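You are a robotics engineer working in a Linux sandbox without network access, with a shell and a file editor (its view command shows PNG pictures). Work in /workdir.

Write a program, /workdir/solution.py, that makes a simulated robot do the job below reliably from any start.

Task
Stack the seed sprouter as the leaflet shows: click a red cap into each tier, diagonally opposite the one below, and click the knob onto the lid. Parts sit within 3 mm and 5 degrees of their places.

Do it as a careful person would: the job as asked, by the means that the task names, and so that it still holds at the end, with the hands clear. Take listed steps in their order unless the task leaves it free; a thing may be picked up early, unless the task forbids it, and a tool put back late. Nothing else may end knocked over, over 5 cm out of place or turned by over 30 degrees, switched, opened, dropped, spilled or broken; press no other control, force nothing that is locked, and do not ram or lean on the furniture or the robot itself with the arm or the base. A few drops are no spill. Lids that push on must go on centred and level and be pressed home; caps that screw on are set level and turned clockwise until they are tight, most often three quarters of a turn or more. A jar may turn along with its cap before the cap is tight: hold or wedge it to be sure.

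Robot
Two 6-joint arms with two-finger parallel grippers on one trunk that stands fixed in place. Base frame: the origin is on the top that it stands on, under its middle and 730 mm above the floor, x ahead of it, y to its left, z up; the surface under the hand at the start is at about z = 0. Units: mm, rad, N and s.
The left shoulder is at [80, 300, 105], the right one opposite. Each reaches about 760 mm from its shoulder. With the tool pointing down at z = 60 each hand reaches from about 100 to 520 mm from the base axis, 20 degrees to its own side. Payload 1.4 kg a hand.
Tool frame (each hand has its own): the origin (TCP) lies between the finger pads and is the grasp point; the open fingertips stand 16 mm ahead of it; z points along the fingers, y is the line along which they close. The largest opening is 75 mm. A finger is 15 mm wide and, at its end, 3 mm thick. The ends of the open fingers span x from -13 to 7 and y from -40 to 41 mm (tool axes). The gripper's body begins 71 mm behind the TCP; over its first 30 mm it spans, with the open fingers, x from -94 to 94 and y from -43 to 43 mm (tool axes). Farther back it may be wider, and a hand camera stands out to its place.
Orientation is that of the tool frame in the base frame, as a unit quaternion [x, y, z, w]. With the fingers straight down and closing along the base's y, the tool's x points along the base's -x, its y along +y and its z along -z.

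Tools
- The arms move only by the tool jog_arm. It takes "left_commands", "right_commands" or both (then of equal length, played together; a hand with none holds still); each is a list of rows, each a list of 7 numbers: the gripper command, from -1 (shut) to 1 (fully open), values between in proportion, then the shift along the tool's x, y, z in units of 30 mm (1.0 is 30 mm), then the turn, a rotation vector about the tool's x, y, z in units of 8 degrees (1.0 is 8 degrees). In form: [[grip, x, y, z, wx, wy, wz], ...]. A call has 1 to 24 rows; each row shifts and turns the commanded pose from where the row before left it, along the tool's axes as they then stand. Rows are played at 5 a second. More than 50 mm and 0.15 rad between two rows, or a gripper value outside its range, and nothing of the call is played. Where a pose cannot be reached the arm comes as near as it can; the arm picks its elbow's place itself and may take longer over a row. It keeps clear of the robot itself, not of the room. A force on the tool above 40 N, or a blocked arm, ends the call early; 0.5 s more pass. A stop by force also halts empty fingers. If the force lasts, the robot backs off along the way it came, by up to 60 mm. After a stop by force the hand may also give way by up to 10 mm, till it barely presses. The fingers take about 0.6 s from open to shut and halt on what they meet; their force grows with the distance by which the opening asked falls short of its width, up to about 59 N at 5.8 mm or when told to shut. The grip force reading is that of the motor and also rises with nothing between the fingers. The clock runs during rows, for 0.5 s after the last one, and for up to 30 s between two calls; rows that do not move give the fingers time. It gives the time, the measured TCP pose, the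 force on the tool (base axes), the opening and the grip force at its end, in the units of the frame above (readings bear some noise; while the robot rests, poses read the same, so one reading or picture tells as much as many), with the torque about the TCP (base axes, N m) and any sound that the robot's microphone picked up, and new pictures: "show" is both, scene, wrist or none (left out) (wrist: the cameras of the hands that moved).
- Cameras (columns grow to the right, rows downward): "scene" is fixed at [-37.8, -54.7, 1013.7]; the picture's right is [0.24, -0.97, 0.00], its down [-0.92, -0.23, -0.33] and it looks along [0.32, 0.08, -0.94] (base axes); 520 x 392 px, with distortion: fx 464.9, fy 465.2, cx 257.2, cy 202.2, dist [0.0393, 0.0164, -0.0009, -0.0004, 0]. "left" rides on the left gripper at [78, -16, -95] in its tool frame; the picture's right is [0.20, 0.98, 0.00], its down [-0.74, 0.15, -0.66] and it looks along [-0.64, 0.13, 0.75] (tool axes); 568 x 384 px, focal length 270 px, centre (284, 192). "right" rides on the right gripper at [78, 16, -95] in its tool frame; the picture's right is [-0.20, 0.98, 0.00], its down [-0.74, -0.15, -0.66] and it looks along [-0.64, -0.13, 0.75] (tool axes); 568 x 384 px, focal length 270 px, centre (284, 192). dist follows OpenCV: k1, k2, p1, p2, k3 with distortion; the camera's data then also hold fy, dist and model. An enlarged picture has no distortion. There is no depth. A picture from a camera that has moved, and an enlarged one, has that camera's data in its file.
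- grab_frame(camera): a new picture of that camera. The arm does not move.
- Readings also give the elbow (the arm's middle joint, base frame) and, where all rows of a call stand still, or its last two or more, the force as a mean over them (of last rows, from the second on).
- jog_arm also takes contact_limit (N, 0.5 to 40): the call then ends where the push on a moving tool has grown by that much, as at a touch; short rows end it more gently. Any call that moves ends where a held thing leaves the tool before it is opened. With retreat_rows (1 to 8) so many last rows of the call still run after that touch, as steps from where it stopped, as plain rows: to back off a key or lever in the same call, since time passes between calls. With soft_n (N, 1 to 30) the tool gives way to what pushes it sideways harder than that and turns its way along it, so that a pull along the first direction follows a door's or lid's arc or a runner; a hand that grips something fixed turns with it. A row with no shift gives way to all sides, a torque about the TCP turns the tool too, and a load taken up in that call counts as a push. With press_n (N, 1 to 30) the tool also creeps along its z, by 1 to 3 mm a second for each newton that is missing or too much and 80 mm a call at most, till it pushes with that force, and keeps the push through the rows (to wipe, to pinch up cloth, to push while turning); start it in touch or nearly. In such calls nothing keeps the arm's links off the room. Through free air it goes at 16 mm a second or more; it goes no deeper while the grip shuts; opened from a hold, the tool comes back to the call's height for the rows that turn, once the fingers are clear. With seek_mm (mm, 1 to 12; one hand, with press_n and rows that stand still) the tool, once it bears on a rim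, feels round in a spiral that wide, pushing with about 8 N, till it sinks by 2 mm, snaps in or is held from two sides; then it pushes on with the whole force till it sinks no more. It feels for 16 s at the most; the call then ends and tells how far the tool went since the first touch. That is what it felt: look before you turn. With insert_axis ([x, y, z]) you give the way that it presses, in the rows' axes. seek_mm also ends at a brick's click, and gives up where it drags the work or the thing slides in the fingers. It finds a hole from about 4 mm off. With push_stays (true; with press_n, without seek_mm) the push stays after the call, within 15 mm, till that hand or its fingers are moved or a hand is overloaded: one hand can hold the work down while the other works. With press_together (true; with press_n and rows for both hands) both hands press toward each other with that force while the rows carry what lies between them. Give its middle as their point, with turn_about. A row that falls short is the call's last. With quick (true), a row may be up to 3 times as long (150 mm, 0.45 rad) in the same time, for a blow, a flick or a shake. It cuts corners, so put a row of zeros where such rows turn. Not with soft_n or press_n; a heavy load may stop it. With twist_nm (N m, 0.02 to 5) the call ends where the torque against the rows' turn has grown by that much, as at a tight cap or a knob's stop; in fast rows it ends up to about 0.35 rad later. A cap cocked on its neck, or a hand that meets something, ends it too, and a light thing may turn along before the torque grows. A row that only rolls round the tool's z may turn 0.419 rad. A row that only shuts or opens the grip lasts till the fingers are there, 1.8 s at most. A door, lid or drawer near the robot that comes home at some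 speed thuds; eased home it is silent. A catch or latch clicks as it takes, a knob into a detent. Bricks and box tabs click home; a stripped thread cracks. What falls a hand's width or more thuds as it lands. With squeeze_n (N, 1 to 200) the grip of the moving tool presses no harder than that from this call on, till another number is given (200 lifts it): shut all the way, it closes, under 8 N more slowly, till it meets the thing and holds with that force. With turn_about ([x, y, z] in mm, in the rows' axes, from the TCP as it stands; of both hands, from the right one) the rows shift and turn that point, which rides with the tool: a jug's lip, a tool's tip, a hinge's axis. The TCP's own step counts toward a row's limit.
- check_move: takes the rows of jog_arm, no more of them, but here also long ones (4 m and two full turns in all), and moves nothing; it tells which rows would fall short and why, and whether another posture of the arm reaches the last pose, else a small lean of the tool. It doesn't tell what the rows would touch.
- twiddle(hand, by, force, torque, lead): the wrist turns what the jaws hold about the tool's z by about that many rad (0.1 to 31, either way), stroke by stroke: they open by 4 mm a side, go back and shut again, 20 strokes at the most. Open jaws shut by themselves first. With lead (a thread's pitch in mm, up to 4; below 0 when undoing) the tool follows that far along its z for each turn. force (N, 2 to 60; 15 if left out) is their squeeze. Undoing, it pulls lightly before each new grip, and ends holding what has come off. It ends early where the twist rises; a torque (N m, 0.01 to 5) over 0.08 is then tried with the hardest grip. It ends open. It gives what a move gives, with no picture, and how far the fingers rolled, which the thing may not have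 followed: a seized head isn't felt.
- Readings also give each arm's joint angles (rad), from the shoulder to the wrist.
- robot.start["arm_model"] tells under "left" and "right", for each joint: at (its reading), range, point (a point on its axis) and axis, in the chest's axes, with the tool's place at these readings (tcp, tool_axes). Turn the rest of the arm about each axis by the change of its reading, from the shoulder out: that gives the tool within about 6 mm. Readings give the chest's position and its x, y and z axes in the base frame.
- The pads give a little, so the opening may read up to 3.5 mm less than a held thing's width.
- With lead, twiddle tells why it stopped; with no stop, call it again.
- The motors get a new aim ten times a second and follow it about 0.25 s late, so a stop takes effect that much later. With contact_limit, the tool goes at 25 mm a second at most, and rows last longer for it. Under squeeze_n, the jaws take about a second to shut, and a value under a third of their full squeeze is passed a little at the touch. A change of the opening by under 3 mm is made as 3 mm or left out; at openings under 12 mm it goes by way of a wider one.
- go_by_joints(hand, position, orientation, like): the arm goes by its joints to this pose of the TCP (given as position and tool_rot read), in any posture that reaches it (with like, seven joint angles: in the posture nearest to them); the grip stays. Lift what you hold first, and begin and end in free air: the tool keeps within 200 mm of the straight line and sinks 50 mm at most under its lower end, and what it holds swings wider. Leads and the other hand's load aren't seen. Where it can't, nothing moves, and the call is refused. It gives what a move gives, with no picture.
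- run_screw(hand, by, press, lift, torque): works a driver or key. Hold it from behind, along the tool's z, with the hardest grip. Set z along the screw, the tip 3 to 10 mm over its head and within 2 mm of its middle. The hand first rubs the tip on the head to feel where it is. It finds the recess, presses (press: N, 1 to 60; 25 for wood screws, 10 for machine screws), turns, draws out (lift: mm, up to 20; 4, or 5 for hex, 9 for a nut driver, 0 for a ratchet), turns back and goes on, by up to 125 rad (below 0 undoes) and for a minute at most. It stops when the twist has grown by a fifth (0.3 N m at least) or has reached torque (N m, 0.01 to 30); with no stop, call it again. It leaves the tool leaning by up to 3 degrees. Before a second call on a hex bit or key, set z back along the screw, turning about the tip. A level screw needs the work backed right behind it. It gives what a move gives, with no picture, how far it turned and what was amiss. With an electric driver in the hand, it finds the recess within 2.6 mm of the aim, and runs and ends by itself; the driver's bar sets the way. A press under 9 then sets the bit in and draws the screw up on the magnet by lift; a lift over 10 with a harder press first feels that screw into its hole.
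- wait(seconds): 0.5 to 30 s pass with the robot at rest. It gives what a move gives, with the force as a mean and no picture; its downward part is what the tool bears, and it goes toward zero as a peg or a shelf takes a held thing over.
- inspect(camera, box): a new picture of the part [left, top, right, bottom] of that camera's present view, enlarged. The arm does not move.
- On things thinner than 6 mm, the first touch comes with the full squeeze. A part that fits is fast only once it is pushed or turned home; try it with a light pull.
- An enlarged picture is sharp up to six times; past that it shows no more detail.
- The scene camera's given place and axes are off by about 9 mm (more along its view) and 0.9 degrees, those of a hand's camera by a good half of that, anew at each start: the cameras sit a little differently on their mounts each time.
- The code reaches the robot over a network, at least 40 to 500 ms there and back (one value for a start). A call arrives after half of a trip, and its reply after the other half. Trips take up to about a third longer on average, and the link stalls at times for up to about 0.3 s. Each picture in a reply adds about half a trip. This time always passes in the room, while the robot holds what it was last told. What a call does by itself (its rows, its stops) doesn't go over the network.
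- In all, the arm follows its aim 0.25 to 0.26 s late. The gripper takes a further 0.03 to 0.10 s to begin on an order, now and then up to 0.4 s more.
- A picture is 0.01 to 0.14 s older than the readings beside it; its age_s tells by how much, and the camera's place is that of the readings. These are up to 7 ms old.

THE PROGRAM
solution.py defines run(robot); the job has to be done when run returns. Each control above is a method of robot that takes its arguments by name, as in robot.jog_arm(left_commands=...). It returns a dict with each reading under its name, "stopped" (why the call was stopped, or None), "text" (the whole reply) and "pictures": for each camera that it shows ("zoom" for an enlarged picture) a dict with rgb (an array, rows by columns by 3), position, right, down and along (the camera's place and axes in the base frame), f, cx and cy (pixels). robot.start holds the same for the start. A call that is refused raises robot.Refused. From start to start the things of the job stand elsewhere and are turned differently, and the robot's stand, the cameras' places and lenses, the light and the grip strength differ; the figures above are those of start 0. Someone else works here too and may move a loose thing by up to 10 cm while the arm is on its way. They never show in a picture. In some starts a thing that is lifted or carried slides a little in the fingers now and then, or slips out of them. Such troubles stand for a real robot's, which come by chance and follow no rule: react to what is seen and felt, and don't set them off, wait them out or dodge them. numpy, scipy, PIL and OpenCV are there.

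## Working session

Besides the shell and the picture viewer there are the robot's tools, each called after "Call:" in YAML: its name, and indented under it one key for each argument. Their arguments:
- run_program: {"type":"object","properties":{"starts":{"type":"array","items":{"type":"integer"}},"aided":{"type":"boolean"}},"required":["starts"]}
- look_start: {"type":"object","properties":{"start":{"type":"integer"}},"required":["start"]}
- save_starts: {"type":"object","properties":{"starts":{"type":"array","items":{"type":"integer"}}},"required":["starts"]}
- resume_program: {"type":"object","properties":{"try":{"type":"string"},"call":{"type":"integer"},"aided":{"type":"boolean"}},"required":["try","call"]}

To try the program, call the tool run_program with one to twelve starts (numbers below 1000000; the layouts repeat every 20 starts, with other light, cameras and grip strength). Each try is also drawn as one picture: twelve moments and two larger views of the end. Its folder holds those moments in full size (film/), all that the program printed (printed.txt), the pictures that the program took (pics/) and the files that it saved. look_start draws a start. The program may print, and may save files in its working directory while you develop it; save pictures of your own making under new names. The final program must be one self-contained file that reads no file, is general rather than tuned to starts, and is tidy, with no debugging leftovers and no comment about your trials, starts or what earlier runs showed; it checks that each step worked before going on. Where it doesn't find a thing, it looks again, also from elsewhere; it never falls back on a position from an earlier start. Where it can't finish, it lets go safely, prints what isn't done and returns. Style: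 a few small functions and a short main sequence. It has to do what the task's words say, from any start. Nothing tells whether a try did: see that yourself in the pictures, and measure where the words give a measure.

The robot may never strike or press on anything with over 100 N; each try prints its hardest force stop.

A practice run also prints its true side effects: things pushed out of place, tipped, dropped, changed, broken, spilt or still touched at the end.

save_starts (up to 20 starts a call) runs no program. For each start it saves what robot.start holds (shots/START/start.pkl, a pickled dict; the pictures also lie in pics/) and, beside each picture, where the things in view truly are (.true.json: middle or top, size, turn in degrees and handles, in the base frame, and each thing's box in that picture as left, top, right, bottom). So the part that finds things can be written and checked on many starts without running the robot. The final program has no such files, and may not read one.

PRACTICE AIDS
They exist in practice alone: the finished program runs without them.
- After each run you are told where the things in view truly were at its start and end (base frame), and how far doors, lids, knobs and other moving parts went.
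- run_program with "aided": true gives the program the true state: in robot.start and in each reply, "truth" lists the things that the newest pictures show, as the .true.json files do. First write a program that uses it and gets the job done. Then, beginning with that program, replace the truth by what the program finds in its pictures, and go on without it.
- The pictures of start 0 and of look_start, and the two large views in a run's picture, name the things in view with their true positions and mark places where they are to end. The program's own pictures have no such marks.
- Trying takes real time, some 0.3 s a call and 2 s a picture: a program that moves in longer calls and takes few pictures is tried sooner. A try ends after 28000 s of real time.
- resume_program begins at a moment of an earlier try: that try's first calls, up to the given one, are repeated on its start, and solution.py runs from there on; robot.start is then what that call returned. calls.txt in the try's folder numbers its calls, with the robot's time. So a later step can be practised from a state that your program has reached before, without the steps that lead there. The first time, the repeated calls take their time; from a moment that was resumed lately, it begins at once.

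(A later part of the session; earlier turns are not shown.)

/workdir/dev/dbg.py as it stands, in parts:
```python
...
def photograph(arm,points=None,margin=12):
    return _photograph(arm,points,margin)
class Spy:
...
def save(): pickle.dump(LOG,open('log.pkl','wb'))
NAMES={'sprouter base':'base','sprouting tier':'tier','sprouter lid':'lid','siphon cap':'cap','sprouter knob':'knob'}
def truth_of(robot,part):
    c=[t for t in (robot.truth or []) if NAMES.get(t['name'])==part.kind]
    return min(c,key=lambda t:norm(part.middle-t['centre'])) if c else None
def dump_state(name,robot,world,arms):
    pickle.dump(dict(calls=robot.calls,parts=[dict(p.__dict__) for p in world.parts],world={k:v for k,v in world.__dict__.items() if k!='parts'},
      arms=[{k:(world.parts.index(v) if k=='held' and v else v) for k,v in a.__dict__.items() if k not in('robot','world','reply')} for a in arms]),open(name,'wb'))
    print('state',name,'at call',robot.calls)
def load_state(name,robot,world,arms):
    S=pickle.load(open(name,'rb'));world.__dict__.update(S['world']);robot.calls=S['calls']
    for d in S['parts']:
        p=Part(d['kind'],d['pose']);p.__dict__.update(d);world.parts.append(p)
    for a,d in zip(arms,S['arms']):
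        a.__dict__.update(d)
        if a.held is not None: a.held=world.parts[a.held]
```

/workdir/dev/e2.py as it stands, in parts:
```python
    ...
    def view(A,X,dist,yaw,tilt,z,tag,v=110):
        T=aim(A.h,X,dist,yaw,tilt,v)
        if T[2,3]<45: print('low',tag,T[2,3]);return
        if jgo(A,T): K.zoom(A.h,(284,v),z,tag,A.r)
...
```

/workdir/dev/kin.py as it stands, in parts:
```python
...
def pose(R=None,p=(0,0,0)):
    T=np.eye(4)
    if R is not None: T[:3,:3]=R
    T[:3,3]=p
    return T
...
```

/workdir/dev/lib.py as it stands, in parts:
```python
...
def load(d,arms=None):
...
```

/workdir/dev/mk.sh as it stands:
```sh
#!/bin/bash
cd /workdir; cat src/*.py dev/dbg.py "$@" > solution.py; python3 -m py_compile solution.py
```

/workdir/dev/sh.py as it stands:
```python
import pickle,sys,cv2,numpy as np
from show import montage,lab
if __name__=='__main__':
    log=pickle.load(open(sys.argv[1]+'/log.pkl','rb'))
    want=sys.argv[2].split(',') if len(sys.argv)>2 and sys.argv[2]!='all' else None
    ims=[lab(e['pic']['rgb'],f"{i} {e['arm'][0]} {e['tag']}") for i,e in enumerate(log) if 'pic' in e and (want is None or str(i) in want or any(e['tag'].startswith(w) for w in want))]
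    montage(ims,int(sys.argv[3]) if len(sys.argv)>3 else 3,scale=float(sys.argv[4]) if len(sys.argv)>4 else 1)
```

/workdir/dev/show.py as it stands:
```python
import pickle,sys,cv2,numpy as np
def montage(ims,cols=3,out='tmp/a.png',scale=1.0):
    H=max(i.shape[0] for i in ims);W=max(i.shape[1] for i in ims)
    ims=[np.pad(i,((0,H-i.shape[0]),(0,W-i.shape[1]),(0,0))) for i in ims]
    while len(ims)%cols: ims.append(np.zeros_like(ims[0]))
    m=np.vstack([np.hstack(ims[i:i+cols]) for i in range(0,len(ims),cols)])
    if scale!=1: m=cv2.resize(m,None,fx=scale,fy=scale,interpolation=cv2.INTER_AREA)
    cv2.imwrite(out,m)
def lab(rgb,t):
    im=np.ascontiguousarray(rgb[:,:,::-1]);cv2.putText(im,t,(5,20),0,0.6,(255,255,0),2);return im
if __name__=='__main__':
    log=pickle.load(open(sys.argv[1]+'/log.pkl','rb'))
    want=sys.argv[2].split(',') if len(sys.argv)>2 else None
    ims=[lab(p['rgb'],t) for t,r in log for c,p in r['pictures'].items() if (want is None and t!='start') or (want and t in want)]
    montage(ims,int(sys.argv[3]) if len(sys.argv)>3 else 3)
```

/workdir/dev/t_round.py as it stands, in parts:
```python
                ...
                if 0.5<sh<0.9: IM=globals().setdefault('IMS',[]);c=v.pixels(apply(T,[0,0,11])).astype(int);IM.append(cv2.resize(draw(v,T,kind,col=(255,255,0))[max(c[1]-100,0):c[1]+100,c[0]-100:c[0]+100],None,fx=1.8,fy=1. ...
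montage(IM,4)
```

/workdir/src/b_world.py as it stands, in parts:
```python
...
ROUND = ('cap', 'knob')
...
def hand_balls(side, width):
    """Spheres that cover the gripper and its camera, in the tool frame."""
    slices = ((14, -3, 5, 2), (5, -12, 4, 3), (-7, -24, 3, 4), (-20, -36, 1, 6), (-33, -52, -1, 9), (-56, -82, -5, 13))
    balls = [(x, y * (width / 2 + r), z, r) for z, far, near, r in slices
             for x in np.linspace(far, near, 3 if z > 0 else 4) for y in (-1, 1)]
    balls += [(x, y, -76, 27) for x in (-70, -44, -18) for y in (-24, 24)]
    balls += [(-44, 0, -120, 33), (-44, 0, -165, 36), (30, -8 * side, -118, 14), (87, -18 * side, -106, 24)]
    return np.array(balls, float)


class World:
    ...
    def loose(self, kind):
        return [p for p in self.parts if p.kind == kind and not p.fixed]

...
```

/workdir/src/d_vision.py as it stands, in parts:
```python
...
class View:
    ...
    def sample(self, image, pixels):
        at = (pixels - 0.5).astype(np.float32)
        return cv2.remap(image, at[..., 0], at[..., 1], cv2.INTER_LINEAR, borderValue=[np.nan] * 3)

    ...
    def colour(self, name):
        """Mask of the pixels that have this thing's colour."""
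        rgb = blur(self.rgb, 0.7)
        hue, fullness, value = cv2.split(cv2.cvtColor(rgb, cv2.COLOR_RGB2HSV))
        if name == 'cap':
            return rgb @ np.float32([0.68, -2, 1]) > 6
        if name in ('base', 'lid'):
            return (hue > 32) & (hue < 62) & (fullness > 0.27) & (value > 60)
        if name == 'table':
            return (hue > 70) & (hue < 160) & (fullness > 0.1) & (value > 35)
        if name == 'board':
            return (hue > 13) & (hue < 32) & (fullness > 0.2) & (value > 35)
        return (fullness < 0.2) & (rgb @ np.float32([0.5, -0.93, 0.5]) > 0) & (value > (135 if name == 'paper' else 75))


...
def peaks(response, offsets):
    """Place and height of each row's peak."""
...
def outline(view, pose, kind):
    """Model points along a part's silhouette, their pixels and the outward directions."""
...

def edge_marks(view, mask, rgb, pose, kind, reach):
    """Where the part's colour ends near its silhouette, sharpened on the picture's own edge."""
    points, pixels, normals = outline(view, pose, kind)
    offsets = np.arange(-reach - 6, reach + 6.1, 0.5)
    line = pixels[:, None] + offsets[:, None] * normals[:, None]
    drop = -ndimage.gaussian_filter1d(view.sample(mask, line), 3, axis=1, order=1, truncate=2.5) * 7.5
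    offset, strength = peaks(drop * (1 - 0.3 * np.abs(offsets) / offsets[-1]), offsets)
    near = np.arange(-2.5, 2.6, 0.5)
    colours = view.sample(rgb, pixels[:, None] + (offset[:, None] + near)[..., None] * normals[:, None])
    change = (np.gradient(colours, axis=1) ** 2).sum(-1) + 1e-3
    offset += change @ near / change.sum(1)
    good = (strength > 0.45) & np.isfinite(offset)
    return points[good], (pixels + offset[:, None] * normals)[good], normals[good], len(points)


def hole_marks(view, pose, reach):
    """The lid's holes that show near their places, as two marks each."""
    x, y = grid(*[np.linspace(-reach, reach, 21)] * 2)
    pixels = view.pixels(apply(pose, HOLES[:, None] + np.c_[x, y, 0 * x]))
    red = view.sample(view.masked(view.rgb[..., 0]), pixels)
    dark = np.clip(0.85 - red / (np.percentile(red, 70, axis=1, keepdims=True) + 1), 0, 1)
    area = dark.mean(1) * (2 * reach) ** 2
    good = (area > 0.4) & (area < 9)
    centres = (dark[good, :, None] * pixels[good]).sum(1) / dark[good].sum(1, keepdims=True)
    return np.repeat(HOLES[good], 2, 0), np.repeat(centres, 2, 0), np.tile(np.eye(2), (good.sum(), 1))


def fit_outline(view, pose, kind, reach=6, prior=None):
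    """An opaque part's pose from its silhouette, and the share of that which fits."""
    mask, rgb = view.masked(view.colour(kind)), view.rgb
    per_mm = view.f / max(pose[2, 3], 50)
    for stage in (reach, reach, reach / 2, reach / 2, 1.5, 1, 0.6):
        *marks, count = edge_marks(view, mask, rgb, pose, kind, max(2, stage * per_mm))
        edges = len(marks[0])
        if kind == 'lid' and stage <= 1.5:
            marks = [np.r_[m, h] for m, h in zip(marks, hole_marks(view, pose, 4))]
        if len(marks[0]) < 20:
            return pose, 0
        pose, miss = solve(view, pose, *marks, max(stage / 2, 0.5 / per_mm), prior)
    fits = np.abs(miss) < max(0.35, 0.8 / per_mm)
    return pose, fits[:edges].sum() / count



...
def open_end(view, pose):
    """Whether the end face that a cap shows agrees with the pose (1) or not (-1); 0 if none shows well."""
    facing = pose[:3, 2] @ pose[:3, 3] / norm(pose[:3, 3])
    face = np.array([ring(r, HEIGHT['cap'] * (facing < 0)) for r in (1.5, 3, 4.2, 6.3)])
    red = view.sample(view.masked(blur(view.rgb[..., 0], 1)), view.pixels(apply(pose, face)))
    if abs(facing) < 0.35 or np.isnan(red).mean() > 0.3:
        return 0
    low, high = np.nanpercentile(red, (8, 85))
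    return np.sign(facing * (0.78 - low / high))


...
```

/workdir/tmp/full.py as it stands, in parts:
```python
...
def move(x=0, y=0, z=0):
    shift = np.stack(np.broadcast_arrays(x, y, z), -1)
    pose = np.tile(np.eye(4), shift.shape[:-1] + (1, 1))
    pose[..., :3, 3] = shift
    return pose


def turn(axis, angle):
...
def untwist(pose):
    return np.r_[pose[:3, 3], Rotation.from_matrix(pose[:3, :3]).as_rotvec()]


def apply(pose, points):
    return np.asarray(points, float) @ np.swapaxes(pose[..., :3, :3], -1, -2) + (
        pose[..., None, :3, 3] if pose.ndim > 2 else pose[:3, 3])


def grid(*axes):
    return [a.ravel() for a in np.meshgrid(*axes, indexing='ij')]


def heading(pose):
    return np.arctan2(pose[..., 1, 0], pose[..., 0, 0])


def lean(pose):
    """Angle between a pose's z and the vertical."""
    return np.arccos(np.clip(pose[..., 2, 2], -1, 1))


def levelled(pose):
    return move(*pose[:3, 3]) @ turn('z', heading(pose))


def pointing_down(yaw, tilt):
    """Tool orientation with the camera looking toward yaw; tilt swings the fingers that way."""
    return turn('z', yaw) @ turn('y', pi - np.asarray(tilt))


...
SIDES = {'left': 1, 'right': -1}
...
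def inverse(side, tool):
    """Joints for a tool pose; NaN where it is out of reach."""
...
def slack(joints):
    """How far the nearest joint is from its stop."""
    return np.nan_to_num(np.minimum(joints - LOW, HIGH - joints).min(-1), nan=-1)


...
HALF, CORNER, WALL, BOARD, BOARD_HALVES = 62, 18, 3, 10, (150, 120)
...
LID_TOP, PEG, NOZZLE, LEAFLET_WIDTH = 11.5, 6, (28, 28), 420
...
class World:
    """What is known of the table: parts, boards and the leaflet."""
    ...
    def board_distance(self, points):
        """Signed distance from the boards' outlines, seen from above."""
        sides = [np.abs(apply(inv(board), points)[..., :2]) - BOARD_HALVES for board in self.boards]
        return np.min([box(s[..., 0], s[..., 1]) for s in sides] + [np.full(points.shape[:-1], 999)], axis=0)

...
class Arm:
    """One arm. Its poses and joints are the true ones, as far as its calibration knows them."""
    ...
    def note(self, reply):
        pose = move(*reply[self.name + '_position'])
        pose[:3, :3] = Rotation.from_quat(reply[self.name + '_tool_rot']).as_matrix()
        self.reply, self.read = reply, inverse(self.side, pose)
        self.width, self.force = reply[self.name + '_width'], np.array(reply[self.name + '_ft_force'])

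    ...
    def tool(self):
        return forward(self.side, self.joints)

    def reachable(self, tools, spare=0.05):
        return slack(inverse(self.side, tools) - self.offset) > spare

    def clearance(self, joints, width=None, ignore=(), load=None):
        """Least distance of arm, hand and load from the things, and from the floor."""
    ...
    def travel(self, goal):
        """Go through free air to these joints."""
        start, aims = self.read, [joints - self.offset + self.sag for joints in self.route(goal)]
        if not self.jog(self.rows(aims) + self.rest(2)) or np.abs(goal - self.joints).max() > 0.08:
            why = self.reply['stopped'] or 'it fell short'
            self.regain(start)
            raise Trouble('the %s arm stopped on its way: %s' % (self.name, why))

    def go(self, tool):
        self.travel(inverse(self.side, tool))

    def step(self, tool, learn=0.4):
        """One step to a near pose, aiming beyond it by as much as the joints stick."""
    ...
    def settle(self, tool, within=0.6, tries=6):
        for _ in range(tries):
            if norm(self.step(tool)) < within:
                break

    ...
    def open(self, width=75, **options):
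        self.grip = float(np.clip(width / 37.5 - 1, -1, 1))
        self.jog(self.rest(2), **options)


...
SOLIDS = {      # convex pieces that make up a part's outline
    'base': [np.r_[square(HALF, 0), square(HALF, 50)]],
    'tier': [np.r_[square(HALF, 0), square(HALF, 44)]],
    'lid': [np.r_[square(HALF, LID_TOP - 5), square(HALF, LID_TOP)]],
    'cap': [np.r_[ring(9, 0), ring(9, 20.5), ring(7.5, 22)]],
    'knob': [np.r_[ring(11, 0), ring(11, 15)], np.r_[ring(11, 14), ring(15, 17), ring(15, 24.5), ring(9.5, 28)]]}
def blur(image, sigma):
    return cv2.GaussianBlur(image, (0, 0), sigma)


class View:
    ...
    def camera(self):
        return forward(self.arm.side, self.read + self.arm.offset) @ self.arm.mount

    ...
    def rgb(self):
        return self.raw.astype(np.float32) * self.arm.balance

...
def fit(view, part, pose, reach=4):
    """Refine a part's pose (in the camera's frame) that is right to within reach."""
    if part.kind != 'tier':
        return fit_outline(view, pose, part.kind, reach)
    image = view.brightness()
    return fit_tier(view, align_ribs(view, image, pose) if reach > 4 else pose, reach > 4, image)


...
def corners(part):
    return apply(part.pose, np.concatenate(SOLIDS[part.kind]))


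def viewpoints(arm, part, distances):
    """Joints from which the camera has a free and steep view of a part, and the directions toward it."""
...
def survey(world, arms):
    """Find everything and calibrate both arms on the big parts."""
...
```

View /workdir/tmp/a.png

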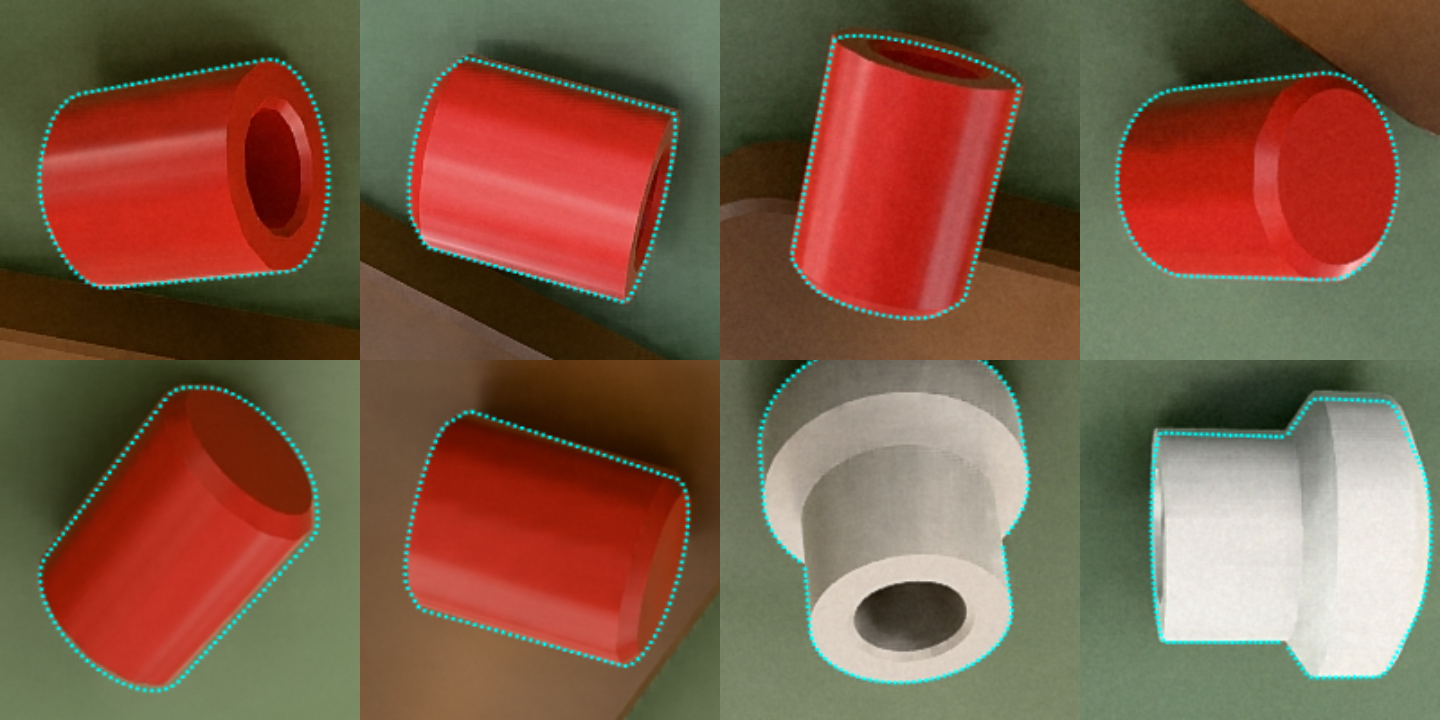

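```bash
cd /workdir; python3 - <<'E'
p='/workdir/src/d_vision.py';s=open(p).read()
a=s.index("def edge_marks(");b=s.index("def hole_marks(")
s=s[:a]+'''def edge_marks(view, mask, rgb, pose, kind, reach):
    """Where the part's colour ends near its silhouette, sharpened on the picture's own edge."""
    points, pixels, normals = outline(view, pose, kind)
    blurred = max(2.5, 1.3 * view.f / max(pose[2, 3], 50))
    offsets = np.arange(-reach - blurred - 5, reach + blurred + 5, 0.5)
    line = pixels[:, None] + offsets[:, None] * normals[:, None]
    drop = -ndimage.gaussian_filter1d(view.sample(mask, line), 3, axis=1, order=1, truncate=2.5) * 7.5
    offset, strength = peaks(drop * (1 - 0.3 * np.abs(offsets) / offsets[-1]), offsets)
    change = norm(ndimage.gaussian_filter1d(view.sample(rgb, line), 1.5, axis=1, order=1), axis=-1)
    beyond = np.abs(offsets - offset[:, None] - 0.3 * blurred) / blurred
    offset, sharp = peaks(change * np.clip(2.5 - 2 * beyond, 0, 1), offsets)
    good = (strength > 0.45) & (sharp > 0)
    return points[good], (pixels + offset[:, None] * normals)[good], normals[good], len(points)


'''+s[b:]
s=s.replace("abs(facing) < 0.35 or","abs(facing) < 0.42 or").replace("(0.78 - low / high)","(0.77 - low / high)")
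s=s.replace("rgb @ np.float32([0.5, -0.93, 0.5]) > 0","rgb @ np.float32([0.5, -0.91, 0.5]) > 0")
open(p,'w').write(s)
E
sed -i 's/^montage(IM,4)/if "IM" in globals(): montage(IM,4)/' dev/t_round.py
OMP_NUM_THREADS=1 python3 dev/t_round.py | cut -c1-70
```

```text
cap 54 1.0 0.008 [169.34 364.24  11.21] [ 91.7 108.7] facing 0.53 rati
cap 54 0.97 0.015 [167.23 364.67  11.5 ] [ 91.  107.9] facing -0.71 ra
cap 54 1.0 0.005 [168.11 362.75  11.38] [ 91.  107.3] facing 0.60 rati
cap 54 0.99 0.007 [363.52 403.15  20.12] [  90.2 -123. ] facing 0.42 r
cap 54 0.99 0.010 [360.14 401.75  20.04] [  90.7 -122.2] facing 0.22 r
cap 54 1.0 0.013 [362.28 401.54  20.08] [89.3 57.9] facing -0.48 ratio
cap 54 0.99 0.012 [ 155.32 -375.25   10.84] [  87.4 -159.3] facing -0.
cap 54 1.0 0.009 [ 154.1  -372.58   10.61] [  89.2 -158.8] facing -0.3
cap 54 0.96 0.011 [ 153.06 -376.34   10.35] [90.  21.7] facing 0.49 ra
cap 56 0.98 0.011 [246.01 446.49  10.24] [90.6 16.4] facing -0.76 rati
cap 56 0.92 0.021 [243.73 447.08  10.1 ] [90.1 16. ] facing 0.18 ratio
cap 56 0.39 0.022 [242.45 435.61  -0.07] [82.7 21.4] facing -0.40 rati
cap 56 0.97 0.012 [351.61 440.     9.92] [90.3 -2.1] facing -0.77 rati
cap 56 0.88 0.008 [348.09 438.47   9.65] [ 89.3 177.6] facing 0.41 rat
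cap 56 0.93 0.015 [348.66 437.58  10.01] [90.6 -1.4] facing 0.08 ratio
cap 56 0.4 0.023 [ 192.7  -405.18   15.74] [  67.1 -172.9] facing -0.9
cap 56 0.98 0.019 [ 186.75 -404.93   16.39] [56.9  1.7] facing -0.80 r
cap 56 0.81 0.016 [ 187.09 -407.17   15.47] [58.2  5.3] facing -0.80 r
cap 45 0.99 0.017 [161.8  392.91  11.02] [90.7 71.8] facing -0.12 rati
cap 45 1.0 0.026 [160.55 393.11  10.65] [  89.7 -108.3] facing -0.51 r
cap 45 1.0 0.008 [159.92 391.01  10.95] [90.9 72. ] facing 0.62 ratio 
cap 45 0.92 0.017 [380.72 402.09  20.92] [ 74.5 -94.6] facing -0.30 ra
cap 45 0.99 0.014 [377.56 402.94  20.78] [ 91.7 -70.7] facing 0.69 rat
cap 45 0.99 0.016 [377.69 403.53  20.74] [ 89.2 108.9] facing -0.69 ra
cap 45 1.0 0.017 [ 150.75 -352.61   10.06] [  88.9 -102.8] facing -0.5
cap 45 1.0 0.017 [ 148.   -351.21   10.94] [  87.9 -101.3] facing -0.5
cap 45 1.0 0.012 [ 146.86 -354.55   10.39] [90.7 77.4] facing 0.54 rat
knob 54 1.0 0.005 [ 446.34 -129.96   16.45] [ 179.  -150.3] facing 0.5
knob 54 0.97 0.009 [ 443.59 -131.18   16.26] [179.  -61.7] facing 0.60
knob 54 0.99 0.003 [ 443.96 -131.74   16.24] [179.8  96.6] facing 0.84
knob 56 0.96 0.016 [ 285.2  -518.36   17.  ] [77.4 63.8] facing 0.06 r
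knob 56 1.0 0.009 [ 283.03 -516.39   16.53] [77.4 63.2] facing -0.13 r
knob 56 1.0 0.005 [ 285.24 -518.07   16.86] [77.6 63.8] facing -0.91 r
knob 45 0.05 0.280 [ 58.7  650.28  22.23] [ 169.4 -167.6] facing 0.84 
```

```bash
cd /workdir; cat > dev/t_k2.py <<'E'
exec(open('/workdir/dev/lib.py').read())
L,arms,V=load('runs/014_start56');V=[v for v in V if v.tag=='run_cap'];ims=[];A=[];B=[]
for i in (2,4,6,8):
    v=V[i];rgb=blur(v.rgb,0.7);c=lambda im:np.dstack([im.clip(0,255).astype(np.uint8)]*3)[60:320,150:420]
    ims.append(v.raw[60:320,150:420,::-1]);A.append(c(128+4*(rgb@np.float32([.68,-2,1])-6)));B.append(c(128+4*(rgb@np.float32([.5,-1.5,1]))))
    print(v.arm.balance)
montage(ims+A+B,4)
E
OMP_NUM_THREADS=1 python3 dev/t_k2.py
```

```text
[1.04 0.99 0.97]
[1.04 0.99 0.97]
[0.97 1.   1.03]
[0.97 1.   1.03]
```

View /workdir/tmp/a.png

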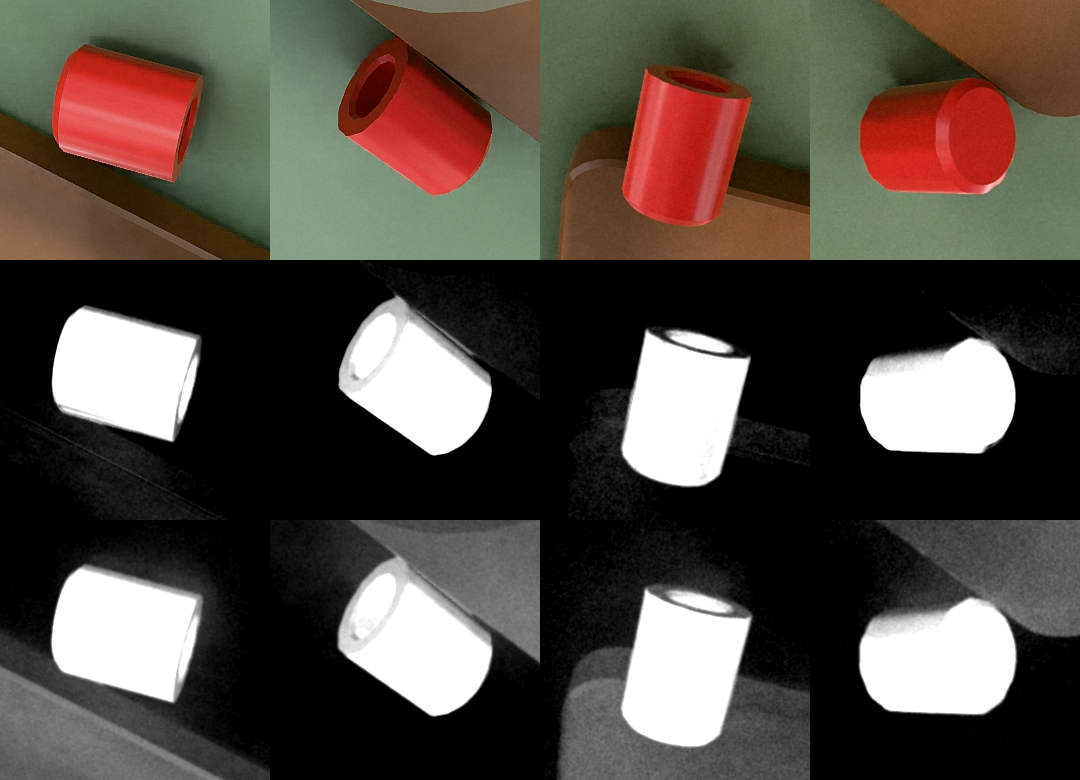

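```bash
cd /workdir; python3 - <<'E'
p='/workdir/src/d_vision.py';s=open(p).read()
s=s.replace("def fit_outline(view, pose, kind, reach=6, prior=None):","def fit_outline(view, pose, kind, reach=6, firmness=1):")
s=s.replace("    per_mm = view.f / max(pose[2, 3], 50)\n","    per_mm, prior = view.f / max(pose[2, 3], 50), (pose, firmness * np.repeat([0.01, 100], 3))\n")
open(p,'w').write(s)
E
OMP_NUM_THREADS=1 python3 dev/t_round.py | cut -c1-70 | awk '$3<0.96'
```

```text
cap 56 0.8 0.021 [244.21 447.14  10.16] [  90.9 -162.9] facing -0.28 r
cap 56 0.8 0.022 [242.73 444.41  10.15] [  91.5 -164.4] facing -0.23 r
cap 56 0.87 0.008 [347.95 438.62   9.51] [90.1 -3.2] facing 0.43 ratio
cap 56 0.93 0.015 [348.7  437.66  10.21] [90.4 -1.5] facing 0.08 ratio
cap 56 0.84 0.023 [ 188.53 -405.87   16.94] [57.3  3.7] facing 0.16 ra
cap 56 0.81 0.016 [ 186.94 -407.42   15.19] [58.7  4.7] facing -0.80 r
cap 45 0.87 0.017 [381.1  402.1   20.68] [ 74.6 -95.3] facing -0.31 ra
knob 45 0.05 0.280 [ 59.73 651.82  23.63] [157.7 167.4] facing 0.75 ra
```

```bash
cd /workdir; cat > src/g_plan.py <<'E'

# ---------------------------------------------------------------- choosing grips

SPAN = {'tier': WALL, 'lid': 2 * PEG, 'cap': 18, 'knob': 30}        # width between the fingers
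GRIP_Z = {'tier': 26, 'lid': LID_TOP + 6.5, 'cap': 12, 'knob': 20}
PAD, GAP, HOVER = 12, 24, 35


def upright(pose):
    return lean(pose) < radians(15)


def grips(part):
    """Tool poses, in the part's frame, in which the fingers can hold it."""
    if part.kind == 'tier':
        wall, flip, tilt = grid(np.arange(4) * pi / 2, (0, pi), radians(np.arange(-20, 41, 5)))
        found = turn('z', wall) @ move(y=HALF - WALL / 2) @ pointing_down(flip, tilt)
    else:
        spins = np.arange(0, 360, 15 if abs(part.pose[2, 2]) > 0.95 else 180)
        found = pointing_down(*grid(radians(spins), radians(np.arange(-180, 180, 4))))
    found = move(z=GRIP_Z[part.kind]) @ found @ move(z=-PAD)
    return found[lean(part.pose @ found) > radians(130)]


def rate(arm, tools, width, ignore=()):
    """How well the arm can work at these tool poses and above them: up to 1, under 0 not at all."""
    joints = inverse(arm.side, np.stack([tools, move(z=HOVER) @ tools]))
    score = np.minimum((slack(joints - arm.offset).min(0) - 0.03) / 0.2, 1)
    good = score > 0
    things, floor = arm.clearance(joints[:, good], width, ignore)
    score[good] = np.min([score[good], (things.min(0) - 1) / 10, floor[0] / 2 + 0.7], axis=0)
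    return score
E
cat > dev/e8.py <<'E'
def begin(robot,state=None):
    np.set_printoptions(precision=1,suppress=True,linewidth=200)
    robot=Spy(robot);world=World();arms=[Arm(robot,n,world) if not state else Arm.__new__(Arm) for n in SIDES]
    if state:
        load_state(state,robot,world,arms)
        for a in arms: a.robot,a.world=robot,world;a.note(robot.start) if a.name+'_position' in robot.start else None
    robot.arms={a.name:a for a in arms}
    return robot,world,arms
def run(robot):
    robot,world,arms=begin(robot)
    try:
        survey(world,arms)
        dump_state('s0.pkl',robot,world,arms)
        print('leaflet',np.array(world.leaflet),[b[:2,3] for b in world.boards])
        print(' | '.join(f"{p.kind} {p.middle} {p.middle-truth_of(robot,p)['centre']}" for p in world.parts if truth_of(robot,p)))
        a=arms[0];a.open(42)
        for tilt in (0,20,35,42,48,55,-20,-30,-36):
            x,y,yaw=grid(np.arange(150,400,15),np.arange(-100,560,15),radians(np.arange(0,360,15)))
            T=move(x,y,0)@pointing_down(yaw,radians(tilt))@move(z=-PAD)
            k=(world.board_distance(T[:,:3,3])>50)&(world.board_distance(apply(T,[[-60,0,-60]])[:,0])>50)&(world.board_distance(apply(T,[[80,0,-100]])[:,0])>10)&a.reachable(T,0.2);T=T[k]
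            th=a.clearance(inverse(a.side,T))[0];T=T[th.argmax()]
            a.go(move(z=45)@T);a.settle(move(z=45)@T);a.line(move(z=22)@T);a.settle(move(z=22)@T);o=[]
            for z in range(20,-8,-2):
                e=a.step(move(z=z)@T,0);o.append(e[2])
                if e[2]>6: break
            print(tilt,T[:2,3],'things',th.max().round(),'pad z at rest',z+e[2],np.array(o),'model',(20-a.clearance(inverse(a.side,move(z=20)@T))[1]).round(1))
            a.line(move(z=45)@T)
    finally: save()
E
dev/mk.sh dev/e8.py
```

```text
(no output)
```

Call:
run_program:
  starts: [42]
  aided: true

```text
start 42: the program ran to its end; ended at 593 s after 371 calls; force stops 0; side effects: none; picture: runs/015_start42/film.png
truly, at the start (base frame, mm): sprouter base middle [245.0, -25.0, 25.0], turned 151.0 degrees; sprouting tier middle [268.0, 252.0, 32.0], turned -90.0 degrees; sprouting tier middle [422.0, 252.0, 32.0], turned -90.0 degrees; sprouting tier middle [270.0, -266.0, 32.0], turned -90.0 degrees; sprouter lid middle [485.0, -312.0, 22.0], turned -103.0 degrees; siphon cap middle [172.0, 329.0, 9.0], turned 55.0 degrees; siphon cap middle [428.0, 379.0, 19.0], turned -54.0 degrees; siphon cap middle [179.0, -381.0, 9.0], turned 111.0 degrees; sprouter knob middle [327.0, -433.0, 24.0], turned 63.0 degrees; sprouter tray board middle [345.0, 300.0, 5.0], turned -90.0 degrees; sprouter lid board middle [347.0, -314.0, 5.0], turned -90.0 degrees; leaflet middle [610.0, 0.0, 133.0], turned -90.0 degrees
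truly, at the end (base frame, mm): sprouter base middle [245.0, -25.0, 25.0], turned 151.0 degrees; sprouting tier middle [268.0, 252.0, 32.0], turned -90.0 degrees; sprouting tier middle [403.0, 293.0, 32.0], turned -90.0 degrees; sprouting tier middle [270.0, -266.0, 32.0], turned -90.0 degrees; sprouter lid middle [485.0, -312.0, 22.0], turned -103.0 degrees; siphon cap middle [172.0, 329.0, 9.0], turned 55.0 degrees; siphon cap middle [426.0, 378.0, 19.0], turned -142.0 degrees; sprouter knob middle [327.0, -433.0, 24.0], turned 63.0 degrees; sprouter tray board middle [345.0, 300.0, 5.0], turned -90.0 degrees; sprouter lid board middle [347.0, -314.0, 5.0], turned -90.0 degrees
state s0.pkl at call 142
leaflet [ 519. -213.  213.] [array([ 351., -318.]), array([348., 297.])]
tier [272.6 251.8  32. ] [ 4.6 -0.2 -0. ] | tier [ 275.4 -269.4   31.9] [ 5.4 -3.4 -0.1] | base [250.  -27.3  27.4] [ 5.  -2.3  2.4] | lid [ 489.4 -317.1   21.7] [ 4.4 -5.1 -0.3] | tier [407.5 281.6  31.9] [  4.5 -11.4  -0.1] | cap [177.5 327.8  16. ] [ 5.5 -1.2  7. ] | cap [ 186.4 -384.3   16. ] [ 7.4 -3.3  7. ] | cap [431.7 378.4  16. ] [ 5.7  0.4 -3. ] | knob [ 332.9 -434.2   19. ] [ 5.9 -1.2 -5. ]
0 [285. 545.] things 161.0 pad z at rest 4.884486587559849 [0.4 1.8 2.4 1.5 2.1 2.6 2.7 2.5 2.5 3.2 5.1 6.9] model 4.0
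20 [236.4 547.1] things 160.0 pad z at rest 7.246141707012093 [ 0.6 -0.  -0.5  0.2  0.5  0.7 -0.3  1.6  3.3  5.3  7.2] model 5.6
35 [264.  548.4] things 171.0 pad z at rest 8.071110031009248 [0.5 0.1 1.6 1.2 0.3 0.8 0.4 2.3 4.1 6.1] model 6.5
42 [278. 549.] things 176.0 pad z at rest 8.203577474210846 [ 0.7  0.4  0.8 -0.2 -0.7  0.4  0.6  2.4  4.2  6.2] model 6.8
48 [277.3 549.5] things 179.0 pad z at rest 8.576704797602503 [ 0.2 -0.3  1.5  2.   1.4  1.3  1.8  2.9  4.9  6.6] model 9.7
55 [306.5 549.9] things 181.0 pad z at rest 11.827945375017984 [ 0.2  0.1 -0.4  0.1  1.1  2.3  4.1  5.9  7.8] model 27.6
-20 [267.1 547.9] things 183.0 pad z at rest 7.316605588416641 [1.3 0.7 0.5 0.6 0.3 0.8 0.6 1.5 3.4 5.2 7.3] model 4.9
-30 [295.8 549.2] things 192.0 pad z at rest 7.85899883834392 [1.4 0.5 1.  0.5 1.  1.1 1.8 2.4 4.2 6.  7.9] model 5.2
-36 [295. 550.] things 191.0 pad z at rest 8.176419170152586 [-0.  -0.2  0.4 -0.3  0.9  0.3  0.9  2.8  4.6  6.2] model 6.2
```

```bash
cd /workdir; python3 - <<'E'
s=open('dev/e8.py').read()
open('dev/dbg.py','a').write(s[:s.index('def run(')])
E
cat > dev/e9.py <<'E'
def run(robot):
    robot,world,arms=begin(robot,'/workdir/runs/015_start42/s0.pkl')
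    try:
        a=arms[0];a.open(42)
        for tilt in (48,52,56,62,70,-36,-41,-46,-55):
            x,y,yaw=grid(np.arange(100,400,15),np.arange(-100,480,15),radians(np.arange(0,360,15)))
            T=move(x,y,0)@pointing_down(yaw,radians(tilt))@move(z=-PAD)
            B=apply(T,[[0,0,0],[-60,0,-60],[-100,0,-60],[-80,0,-150]] if tilt>0 else [[0,0,0],[80,0,-100]])
            k=(world.board_distance(B).min(1)>45)&(B[...,1].max(1)<500)&a.reachable(T,0.15)&a.reachable(move(z=70)@T,0.05);T=T[k]
            if not len(T): print(tilt,'none');continue
            th=a.clearance(inverse(a.side,T))[0];T=T[th.argmax()]
            if th.max()<10: print(tilt,'tight');continue
            m=(20-a.clearance(inverse(a.side,move(z=20)@T))[1]).round(1);h=int(m+16)
            a.go(move(z=h+20)@T);a.line(move(z=h)@T);a.settle(move(z=h)@T);o=[]
            for z in range(h,-8,-3):
                e=a.step(move(z=z)@T,0);o.append(e[2])
                if e[2]>6: break
            print(tilt,T[:2,3],np.degrees(heading(T)).round(),'things',th.max().round(),'pad z at rest',round(z+e[2],1),np.array(o),'model',m)
            a.line(move(z=h+20)@T)
    finally: save()
E
dev/mk.sh dev/e9.py
```

```text
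(no output)
```

Call:
resume_program:
  try: "015_start42"
  call: 142
  aided: true

```text
start 42: the program ran to its end; ended at 545 s after 176 calls; force stops 0; side effects: none; picture: runs/016_start42/film.png
truly, at the start (base frame, mm): sprouter base middle [245.0, -25.0, 25.0], turned 151.0 degrees; sprouting tier middle [268.0, 252.0, 32.0], turned -90.0 degrees; sprouting tier middle [422.0, 252.0, 32.0], turned -90.0 degrees; sprouting tier middle [270.0, -266.0, 32.0], turned -90.0 degrees; sprouter lid middle [485.0, -312.0, 22.0], turned -103.0 degrees; siphon cap middle [172.0, 329.0, 9.0], turned 55.0 degrees; siphon cap middle [428.0, 379.0, 19.0], turned -54.0 degrees; siphon cap middle [179.0, -381.0, 9.0], turned 111.0 degrees; sprouter knob middle [327.0, -433.0, 24.0], turned 63.0 degrees; sprouter tray board middle [345.0, 300.0, 5.0], turned -90.0 degrees; sprouter lid board middle [347.0, -314.0, 5.0], turned -90.0 degrees; leaflet middle [610.0, 0.0, 133.0], turned -90.0 degrees
truly, at the end (base frame, mm): sprouter base middle [245.0, -25.0, 25.0], turned 151.0 degrees; sprouting tier middle [268.0, 252.0, 32.0], turned -90.0 degrees; sprouting tier middle [403.0, 293.0, 32.0], turned -90.0 degrees; sprouting tier middle [270.0, -266.0, 32.0], turned -90.0 degrees; sprouter lid middle [485.0, -312.0, 22.0], turned -103.0 degrees; siphon cap middle [172.0, 329.0, 9.0], turned 55.0 degrees; siphon cap middle [426.0, 378.0, 19.0], turned -142.0 degrees; sprouter knob middle [327.0, -433.0, 24.0], turned 63.0 degrees; sprouter tray board middle [345.0, 300.0, 5.0], turned -90.0 degrees; sprouter lid board middle [347.0, -314.0, 5.0], turned -90.0 degrees
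48 [316.4 472.3] 165.0 things 98.0 pad z at rest 7.6 [-0.3  0.5 -0.4  0.1  0.3 -0.1  0.8  3.8  6.6] model 9.7
52 [315.9 472.4] 165.0 things 99.0 pad z at rest 7.4 [0.3 1.5 0.4 0.2 1.3 1.1 0.1 0.3 0.5 0.8 3.  5.9 8.4] model 19.9
56 [315.4 472.6] 165.0 things 99.0 pad z at rest 17.5 [ 0.   0.1  0.5 -0.9  1.  -0.5 -0.  -0.   0.9  0.5  2.4  5.   7.5] model 30.1
62 [329.8 472.7] 165.0 things 99.0 pad z at rest 34.3 [ 0.3  0.6 -0.5 -0.  -0.5  0.8  0.3  0.6  0.4  0.8  3.5  6.3] model 45.4
70 [358.7 470. ] 180.0 things 75.0 pad z at rest 55.3 [-0.3  0.5 -0.7 -0.3  0.2 -0.7 -0.7  0.  -0.3  1.5  4.5  7.3] model 65.4
-36 [276.5 476.1] -60.0 things 138.0 pad z at rest 8.3 [ 0.3  0.8  0.6  0.5 -0.3  1.7  4.5  7.3] model 6.2
-41 [276.1 476.8] -60.0 things 139.0 pad z at rest 14.5 [-0.1  0.3  0.8  1.   0.8  0.9  1.9  4.7  7.5] model 15.5
-46 [275.7 477.5] -60.0 things 139.0 pad z at rest 24.1 [-0.1  0.3  0.9  0.9  0.9  0.6  2.1  5.1  8.1] model 24.7
-55 [290.1 463.5] -60.0 things 123.0 pad z at rest 41.4 [0.6 0.8 0.6 1.5 1.5 1.  2.8 5.6 8.4] model 41.2
```

```bash
cd /workdir; sed -i 's/(87, -18 \* side, -106, 24)/(87, -18 * side, -106, 17)/' src/b_world.py
cat >> dev/dbg.py <<'E'
def tr(robot,kind,near):
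    c=[t for t in (robot.truth or []) if NAMES.get(t['name'])==kind]
    if not c: return None
    t=min(c,key=lambda t:norm(np.array(near)-t['centre']));return t['centre'],t['yaw'],t['tilt'],t['foot_top_z']
def u6(T): return untwist(T)*np.repeat([1,57.3],3)
E
cat > dev/e10.py <<'E'
def meas(arm,part,guess,reach,tag=''):
    TAG[0]='_'+tag
    view=photograph(arm,apply(guess,np.concatenate(SOLIDS[part.kind])),15)
    pose,share=fit(view,part,inv(view.camera)@guess,reach)
    return view.camera@pose,share
def lookat(arm,part):
    J=viewpoints(arm,part,(150,180) if part.kind in ROUND else (220,260))[0]
    arm.travel(J[np.abs(J-arm.joints).sum(1).argmin()])
    P,s=meas(arm,part,part.pose,12,'look');print('look',part.kind,u6(inv(part.pose)@P),s);part.pose=P
def best(arm,part,targets):
    G=grips(part);w=SPAN[part.kind]+GAP
    s=rate(arm,part.pose@G,w,[part] if part.kind!='tier' else []);G,s=G[s>0],s[s>0]
    T=(targets[:,None]@G).reshape(-1,4,4)
    S=np.minimum(rate(arm,T,w,[part]).reshape(len(targets),-1),s)-0.3*(pi-lean(T)).reshape(len(targets),-1)
    i,j=np.unravel_index(S.argmax(),S.shape);print('plan',S.max().round(2),'tilt',np.degrees(pi-lean(targets[i]@G[j])).round());return G[j],targets[i]
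def pick(arm,part,G,force=25):
    arm.open(SPAN[part.kind]+GAP);arm.go(move(z=HOVER)@part.pose@G)
    P,s=meas(arm,part,part.pose,12 if part.kind=='tier' else 4,'hover');print('hover',u6(inv(part.pose)@P),s);part.pose=P
    arm.line(P@G);arm.settle(P@G);arm.open(0,squeeze_n=force);print('width',arm.width,arm.reply[arm.name+'_gripper_force'])
    arm.held,arm.hold=part,inv(arm.tool)@P
    arm.line(move(z=HOVER)@P@G)
    P,s=meas(arm,part,arm.tool@arm.hold,4,'held');print('held',u6(inv(arm.tool@arm.hold)@P),s);arm.hold=inv(arm.tool)@P
def run(robot):
    robot,world,arms=begin(robot,'/workdir/runs/015_start42/s0.pkl')
    try:
        a=arms[1];base=world.loose('base')[0];tier=min(world.loose('tier'),key=lambda p:p.pose[1,3])
        a.open(60);lookat(a,base);lookat(a,tier)
        G,T=best(a,tier,levelled(base.pose)@move(z=46)@turn('z',np.arange(4)*pi/2));k=inv(levelled(base.pose))@T
        a.go(move(z=20)@T@G);P,s=meas(a,base,base.pose,6,'empty');print('base from hover',u6(inv(base.pose)@P),s);base.pose=P
        pick(a,tier,G)
        a.go(move(z=20)@P@k@inv(a.hold));a.settle(move(z=20)@P@k@inv(a.hold))
        Q,s=meas(a,base,base.pose,4,'through');print('base through',u6(inv(base.pose)@Q),s)
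        Q,s=meas(a,tier,a.tool@a.hold,4,'held');print('held',u6(inv(a.tool@a.hold)@Q),s);a.hold=inv(a.tool)@Q
        dump_state('s1.pkl',robot,world,arms)
        for off in ((0,0),(1.5,0),(0,1.5),(-1.5,0),(0,-1.5),(3,0),(0,3),(-3,0),(0,-3)):
            T=P@k@move(*off)@inv(a.hold)
            a.line(move(z=10)@T);a.settle(move(z=10)@T,0.4);o=[]
            for z in (7,5,3,1,-1,-3,-5,-7):
                e=a.step(move(z=z)@T,0);o.append(z+e[2])
                if e[2]>4: break
            photograph(a,corners(base))
            print(off,np.array(o),'lateral',(inv(P@k)@a.tool@a.hold)[:2,3],tr(robot,'tier',base.middle),tr(robot,'base',base.middle))
        a.line(move(z=10)@T)
    finally: save()
E
dev/mk.sh dev/e10.py
```

```text
(no output)
```

Call:
resume_program:
  try: "015_start42"
  call: 142
  aided: true

```text
start 42: the program ran to its end; ended at 533 s after 174 calls; force stops 0; side effects: sp tray is still touched; picture: runs/017_start42/film.png
truly, at the start (base frame, mm): sprouter base middle [245.0, -25.0, 25.0], turned 151.0 degrees; sprouting tier middle [268.0, 252.0, 32.0], turned -90.0 degrees; sprouting tier middle [422.0, 252.0, 32.0], turned -90.0 degrees; sprouting tier middle [270.0, -266.0, 32.0], turned -90.0 degrees; sprouter lid middle [485.0, -312.0, 22.0], turned -103.0 degrees; siphon cap middle [172.0, 329.0, 9.0], turned 55.0 degrees; siphon cap middle [428.0, 379.0, 19.0], turned -54.0 degrees; siphon cap middle [179.0, -381.0, 9.0], turned 111.0 degrees; sprouter knob middle [327.0, -433.0, 24.0], turned 63.0 degrees; sprouter tray board middle [345.0, 300.0, 5.0], turned -90.0 degrees; sprouter lid board middle [347.0, -314.0, 5.0], turned -90.0 degrees; leaflet middle [610.0, 0.0, 133.0], turned -90.0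 degrees
truly, at the end (base frame, mm): sprouter base middle [244.0, -26.0, 25.0], turned 151.0 degrees; sprouting tier middle [268.0, 252.0, 32.0], turned -90.0 degrees; sprouting tier middle [403.0, 293.0, 32.0], turned -90.0 degrees; sprouting tier middle [247.0, -26.0, 79.0], turned 61.0 degrees; sprouter lid middle [485.0, -312.0, 22.0], turned -103.0 degrees; siphon cap middle [172.0, 329.0, 9.0], turned 55.0 degrees; siphon cap middle [426.0, 378.0, 19.0], turned -142.0 degrees; siphon cap middle [179.0, -381.0, 9.0], turned 111.0 degrees; sprouter knob middle [327.0, -433.0, 24.0], turned 63.0 degrees; sprouter tray board middle [345.0, 300.0, 5.0], turned -90.0 degrees; sprouter lid board middle [347.0, -314.0, 5.0], turned -90.0 degrees; leaflet middle [610.0, 0.0, 133.0], turned -90.0 degrees
look base [ 2.9  1.3 -0.7  0.1  0.6 -0.2] 0.8
look tier [-0.7 -0.8 -0.2 -0.6 -0.  -0.1] 0.9942528735632183
plan 0.97 tilt 5.0
base from hover [ 0.2  0.3 -0.4  0.4 -1.1  0.1] 0.7666666666666667
hover [-0.1  0.9 -0.7  0.7 -0.2  0. ] 0.9770114942528736
width 2.7 27.4
held [-0.4  1.1 -0.5  0.4  0.1  0.1] 0.9310344827586207
base through [-0.3 -0.6  0.  -0.2  0.1 -0.1] 0.39166666666666666
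held [ 0.1 -0.  -0.3  0.   0.  -0. ] 0.9080459770114943
state s1.pkl at call 176
(0, 0) [ 7.6  3.9  2.9  0.7 -1.6 -3.7 -4.  -4. ] lateral [-0.6  0.9] ([244.0, -26.0, 65.0], 61.0, 0, [43.0, 87.0]) ([245.0, -25.0, 25.0], 151.0, 0, [0.0, 50.0])
(1.5, 0) [ 5.2  5.3  2.1  0.  -0.9 -2.9 -3.7 -3.8] lateral [ 0.4 -0.1] ([244.0, -24.0, 65.0], 61.0, 0, [43.0, 87.0]) ([245.0, -25.0, 25.0], 151.0, 0, [0.0, 50.0])
(0, 1.5) [ 7.1  4.5  4.4  2.1  0.6 -0.9 -3.8 -4. ] lateral [-0.6  1.5] ([243.0, -25.0, 65.0], 61.0, 0, [43.0, 87.0]) ([244.0, -25.0, 25.0], 151.0, 0, [0.0, 50.0])
(-1.5, 0) [ 9.3  6.9  4.3  2.6 -1.  -1.1 -2.9 -3.3] lateral [-0.8 -0.4] ([243.0, -25.0, 66.0], 61.0, 0, [43.0, 88.0]) ([243.0, -26.0, 25.0], 151.0, 0, [0.0, 50.0])
(0, -1.5) [ 7.8  5.2  3.   2.  -0.6 -1.8 -3.7 -3.8] lateral [ 0.4 -1.2] ([245.0, -25.0, 65.0], 61.0, 0, [43.0, 87.0]) ([244.0, -25.0, 25.0], 151.0, 0, [0.0, 50.0])
(3, 0) [7.1 7.  3.2 3.  3.1] lateral [3.  0.1] ([246.0, -23.0, 72.0], 61.0, 0, [50.0, 94.0]) ([244.0, -25.0, 25.0], 151.0, 0, [0.0, 50.0])
(0, 3) [8.8 4.9 3.2 3.3 3.5] lateral [0.1 3.8] ([242.0, -23.0, 72.0], 61.0, 0, [50.0, 95.0]) ([244.0, -25.0, 25.0], 151.0, 0, [0.0, 50.0])
(-3, 0) [ 6.7  6.8  4.7  1.2  0.6 -1.9 -3.5 -3.5] lateral [-2.1  0.9] ([243.0, -27.0, 65.0], 61.0, 0, [43.0, 88.0]) ([244.0, -26.0, 25.0], 151.0, 0, [0.0, 50.0])
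(0, -3) [8.5 4.6 3.1 2.7 2.3 0.5 0.4] lateral [ 0.6 -3.6] ([247.0, -26.0, 71.0], 61.0, 1, [47.0, 94.0]) ([244.0, -26.0, 25.0], 151.0, 0, [0.0, 50.0])
```

```bash
cd /workdir; python3 dev/sh.py runs/017_start42 0,1,2,3,4,5,6,7,15 3 0.85
```

```text
(no output)
```

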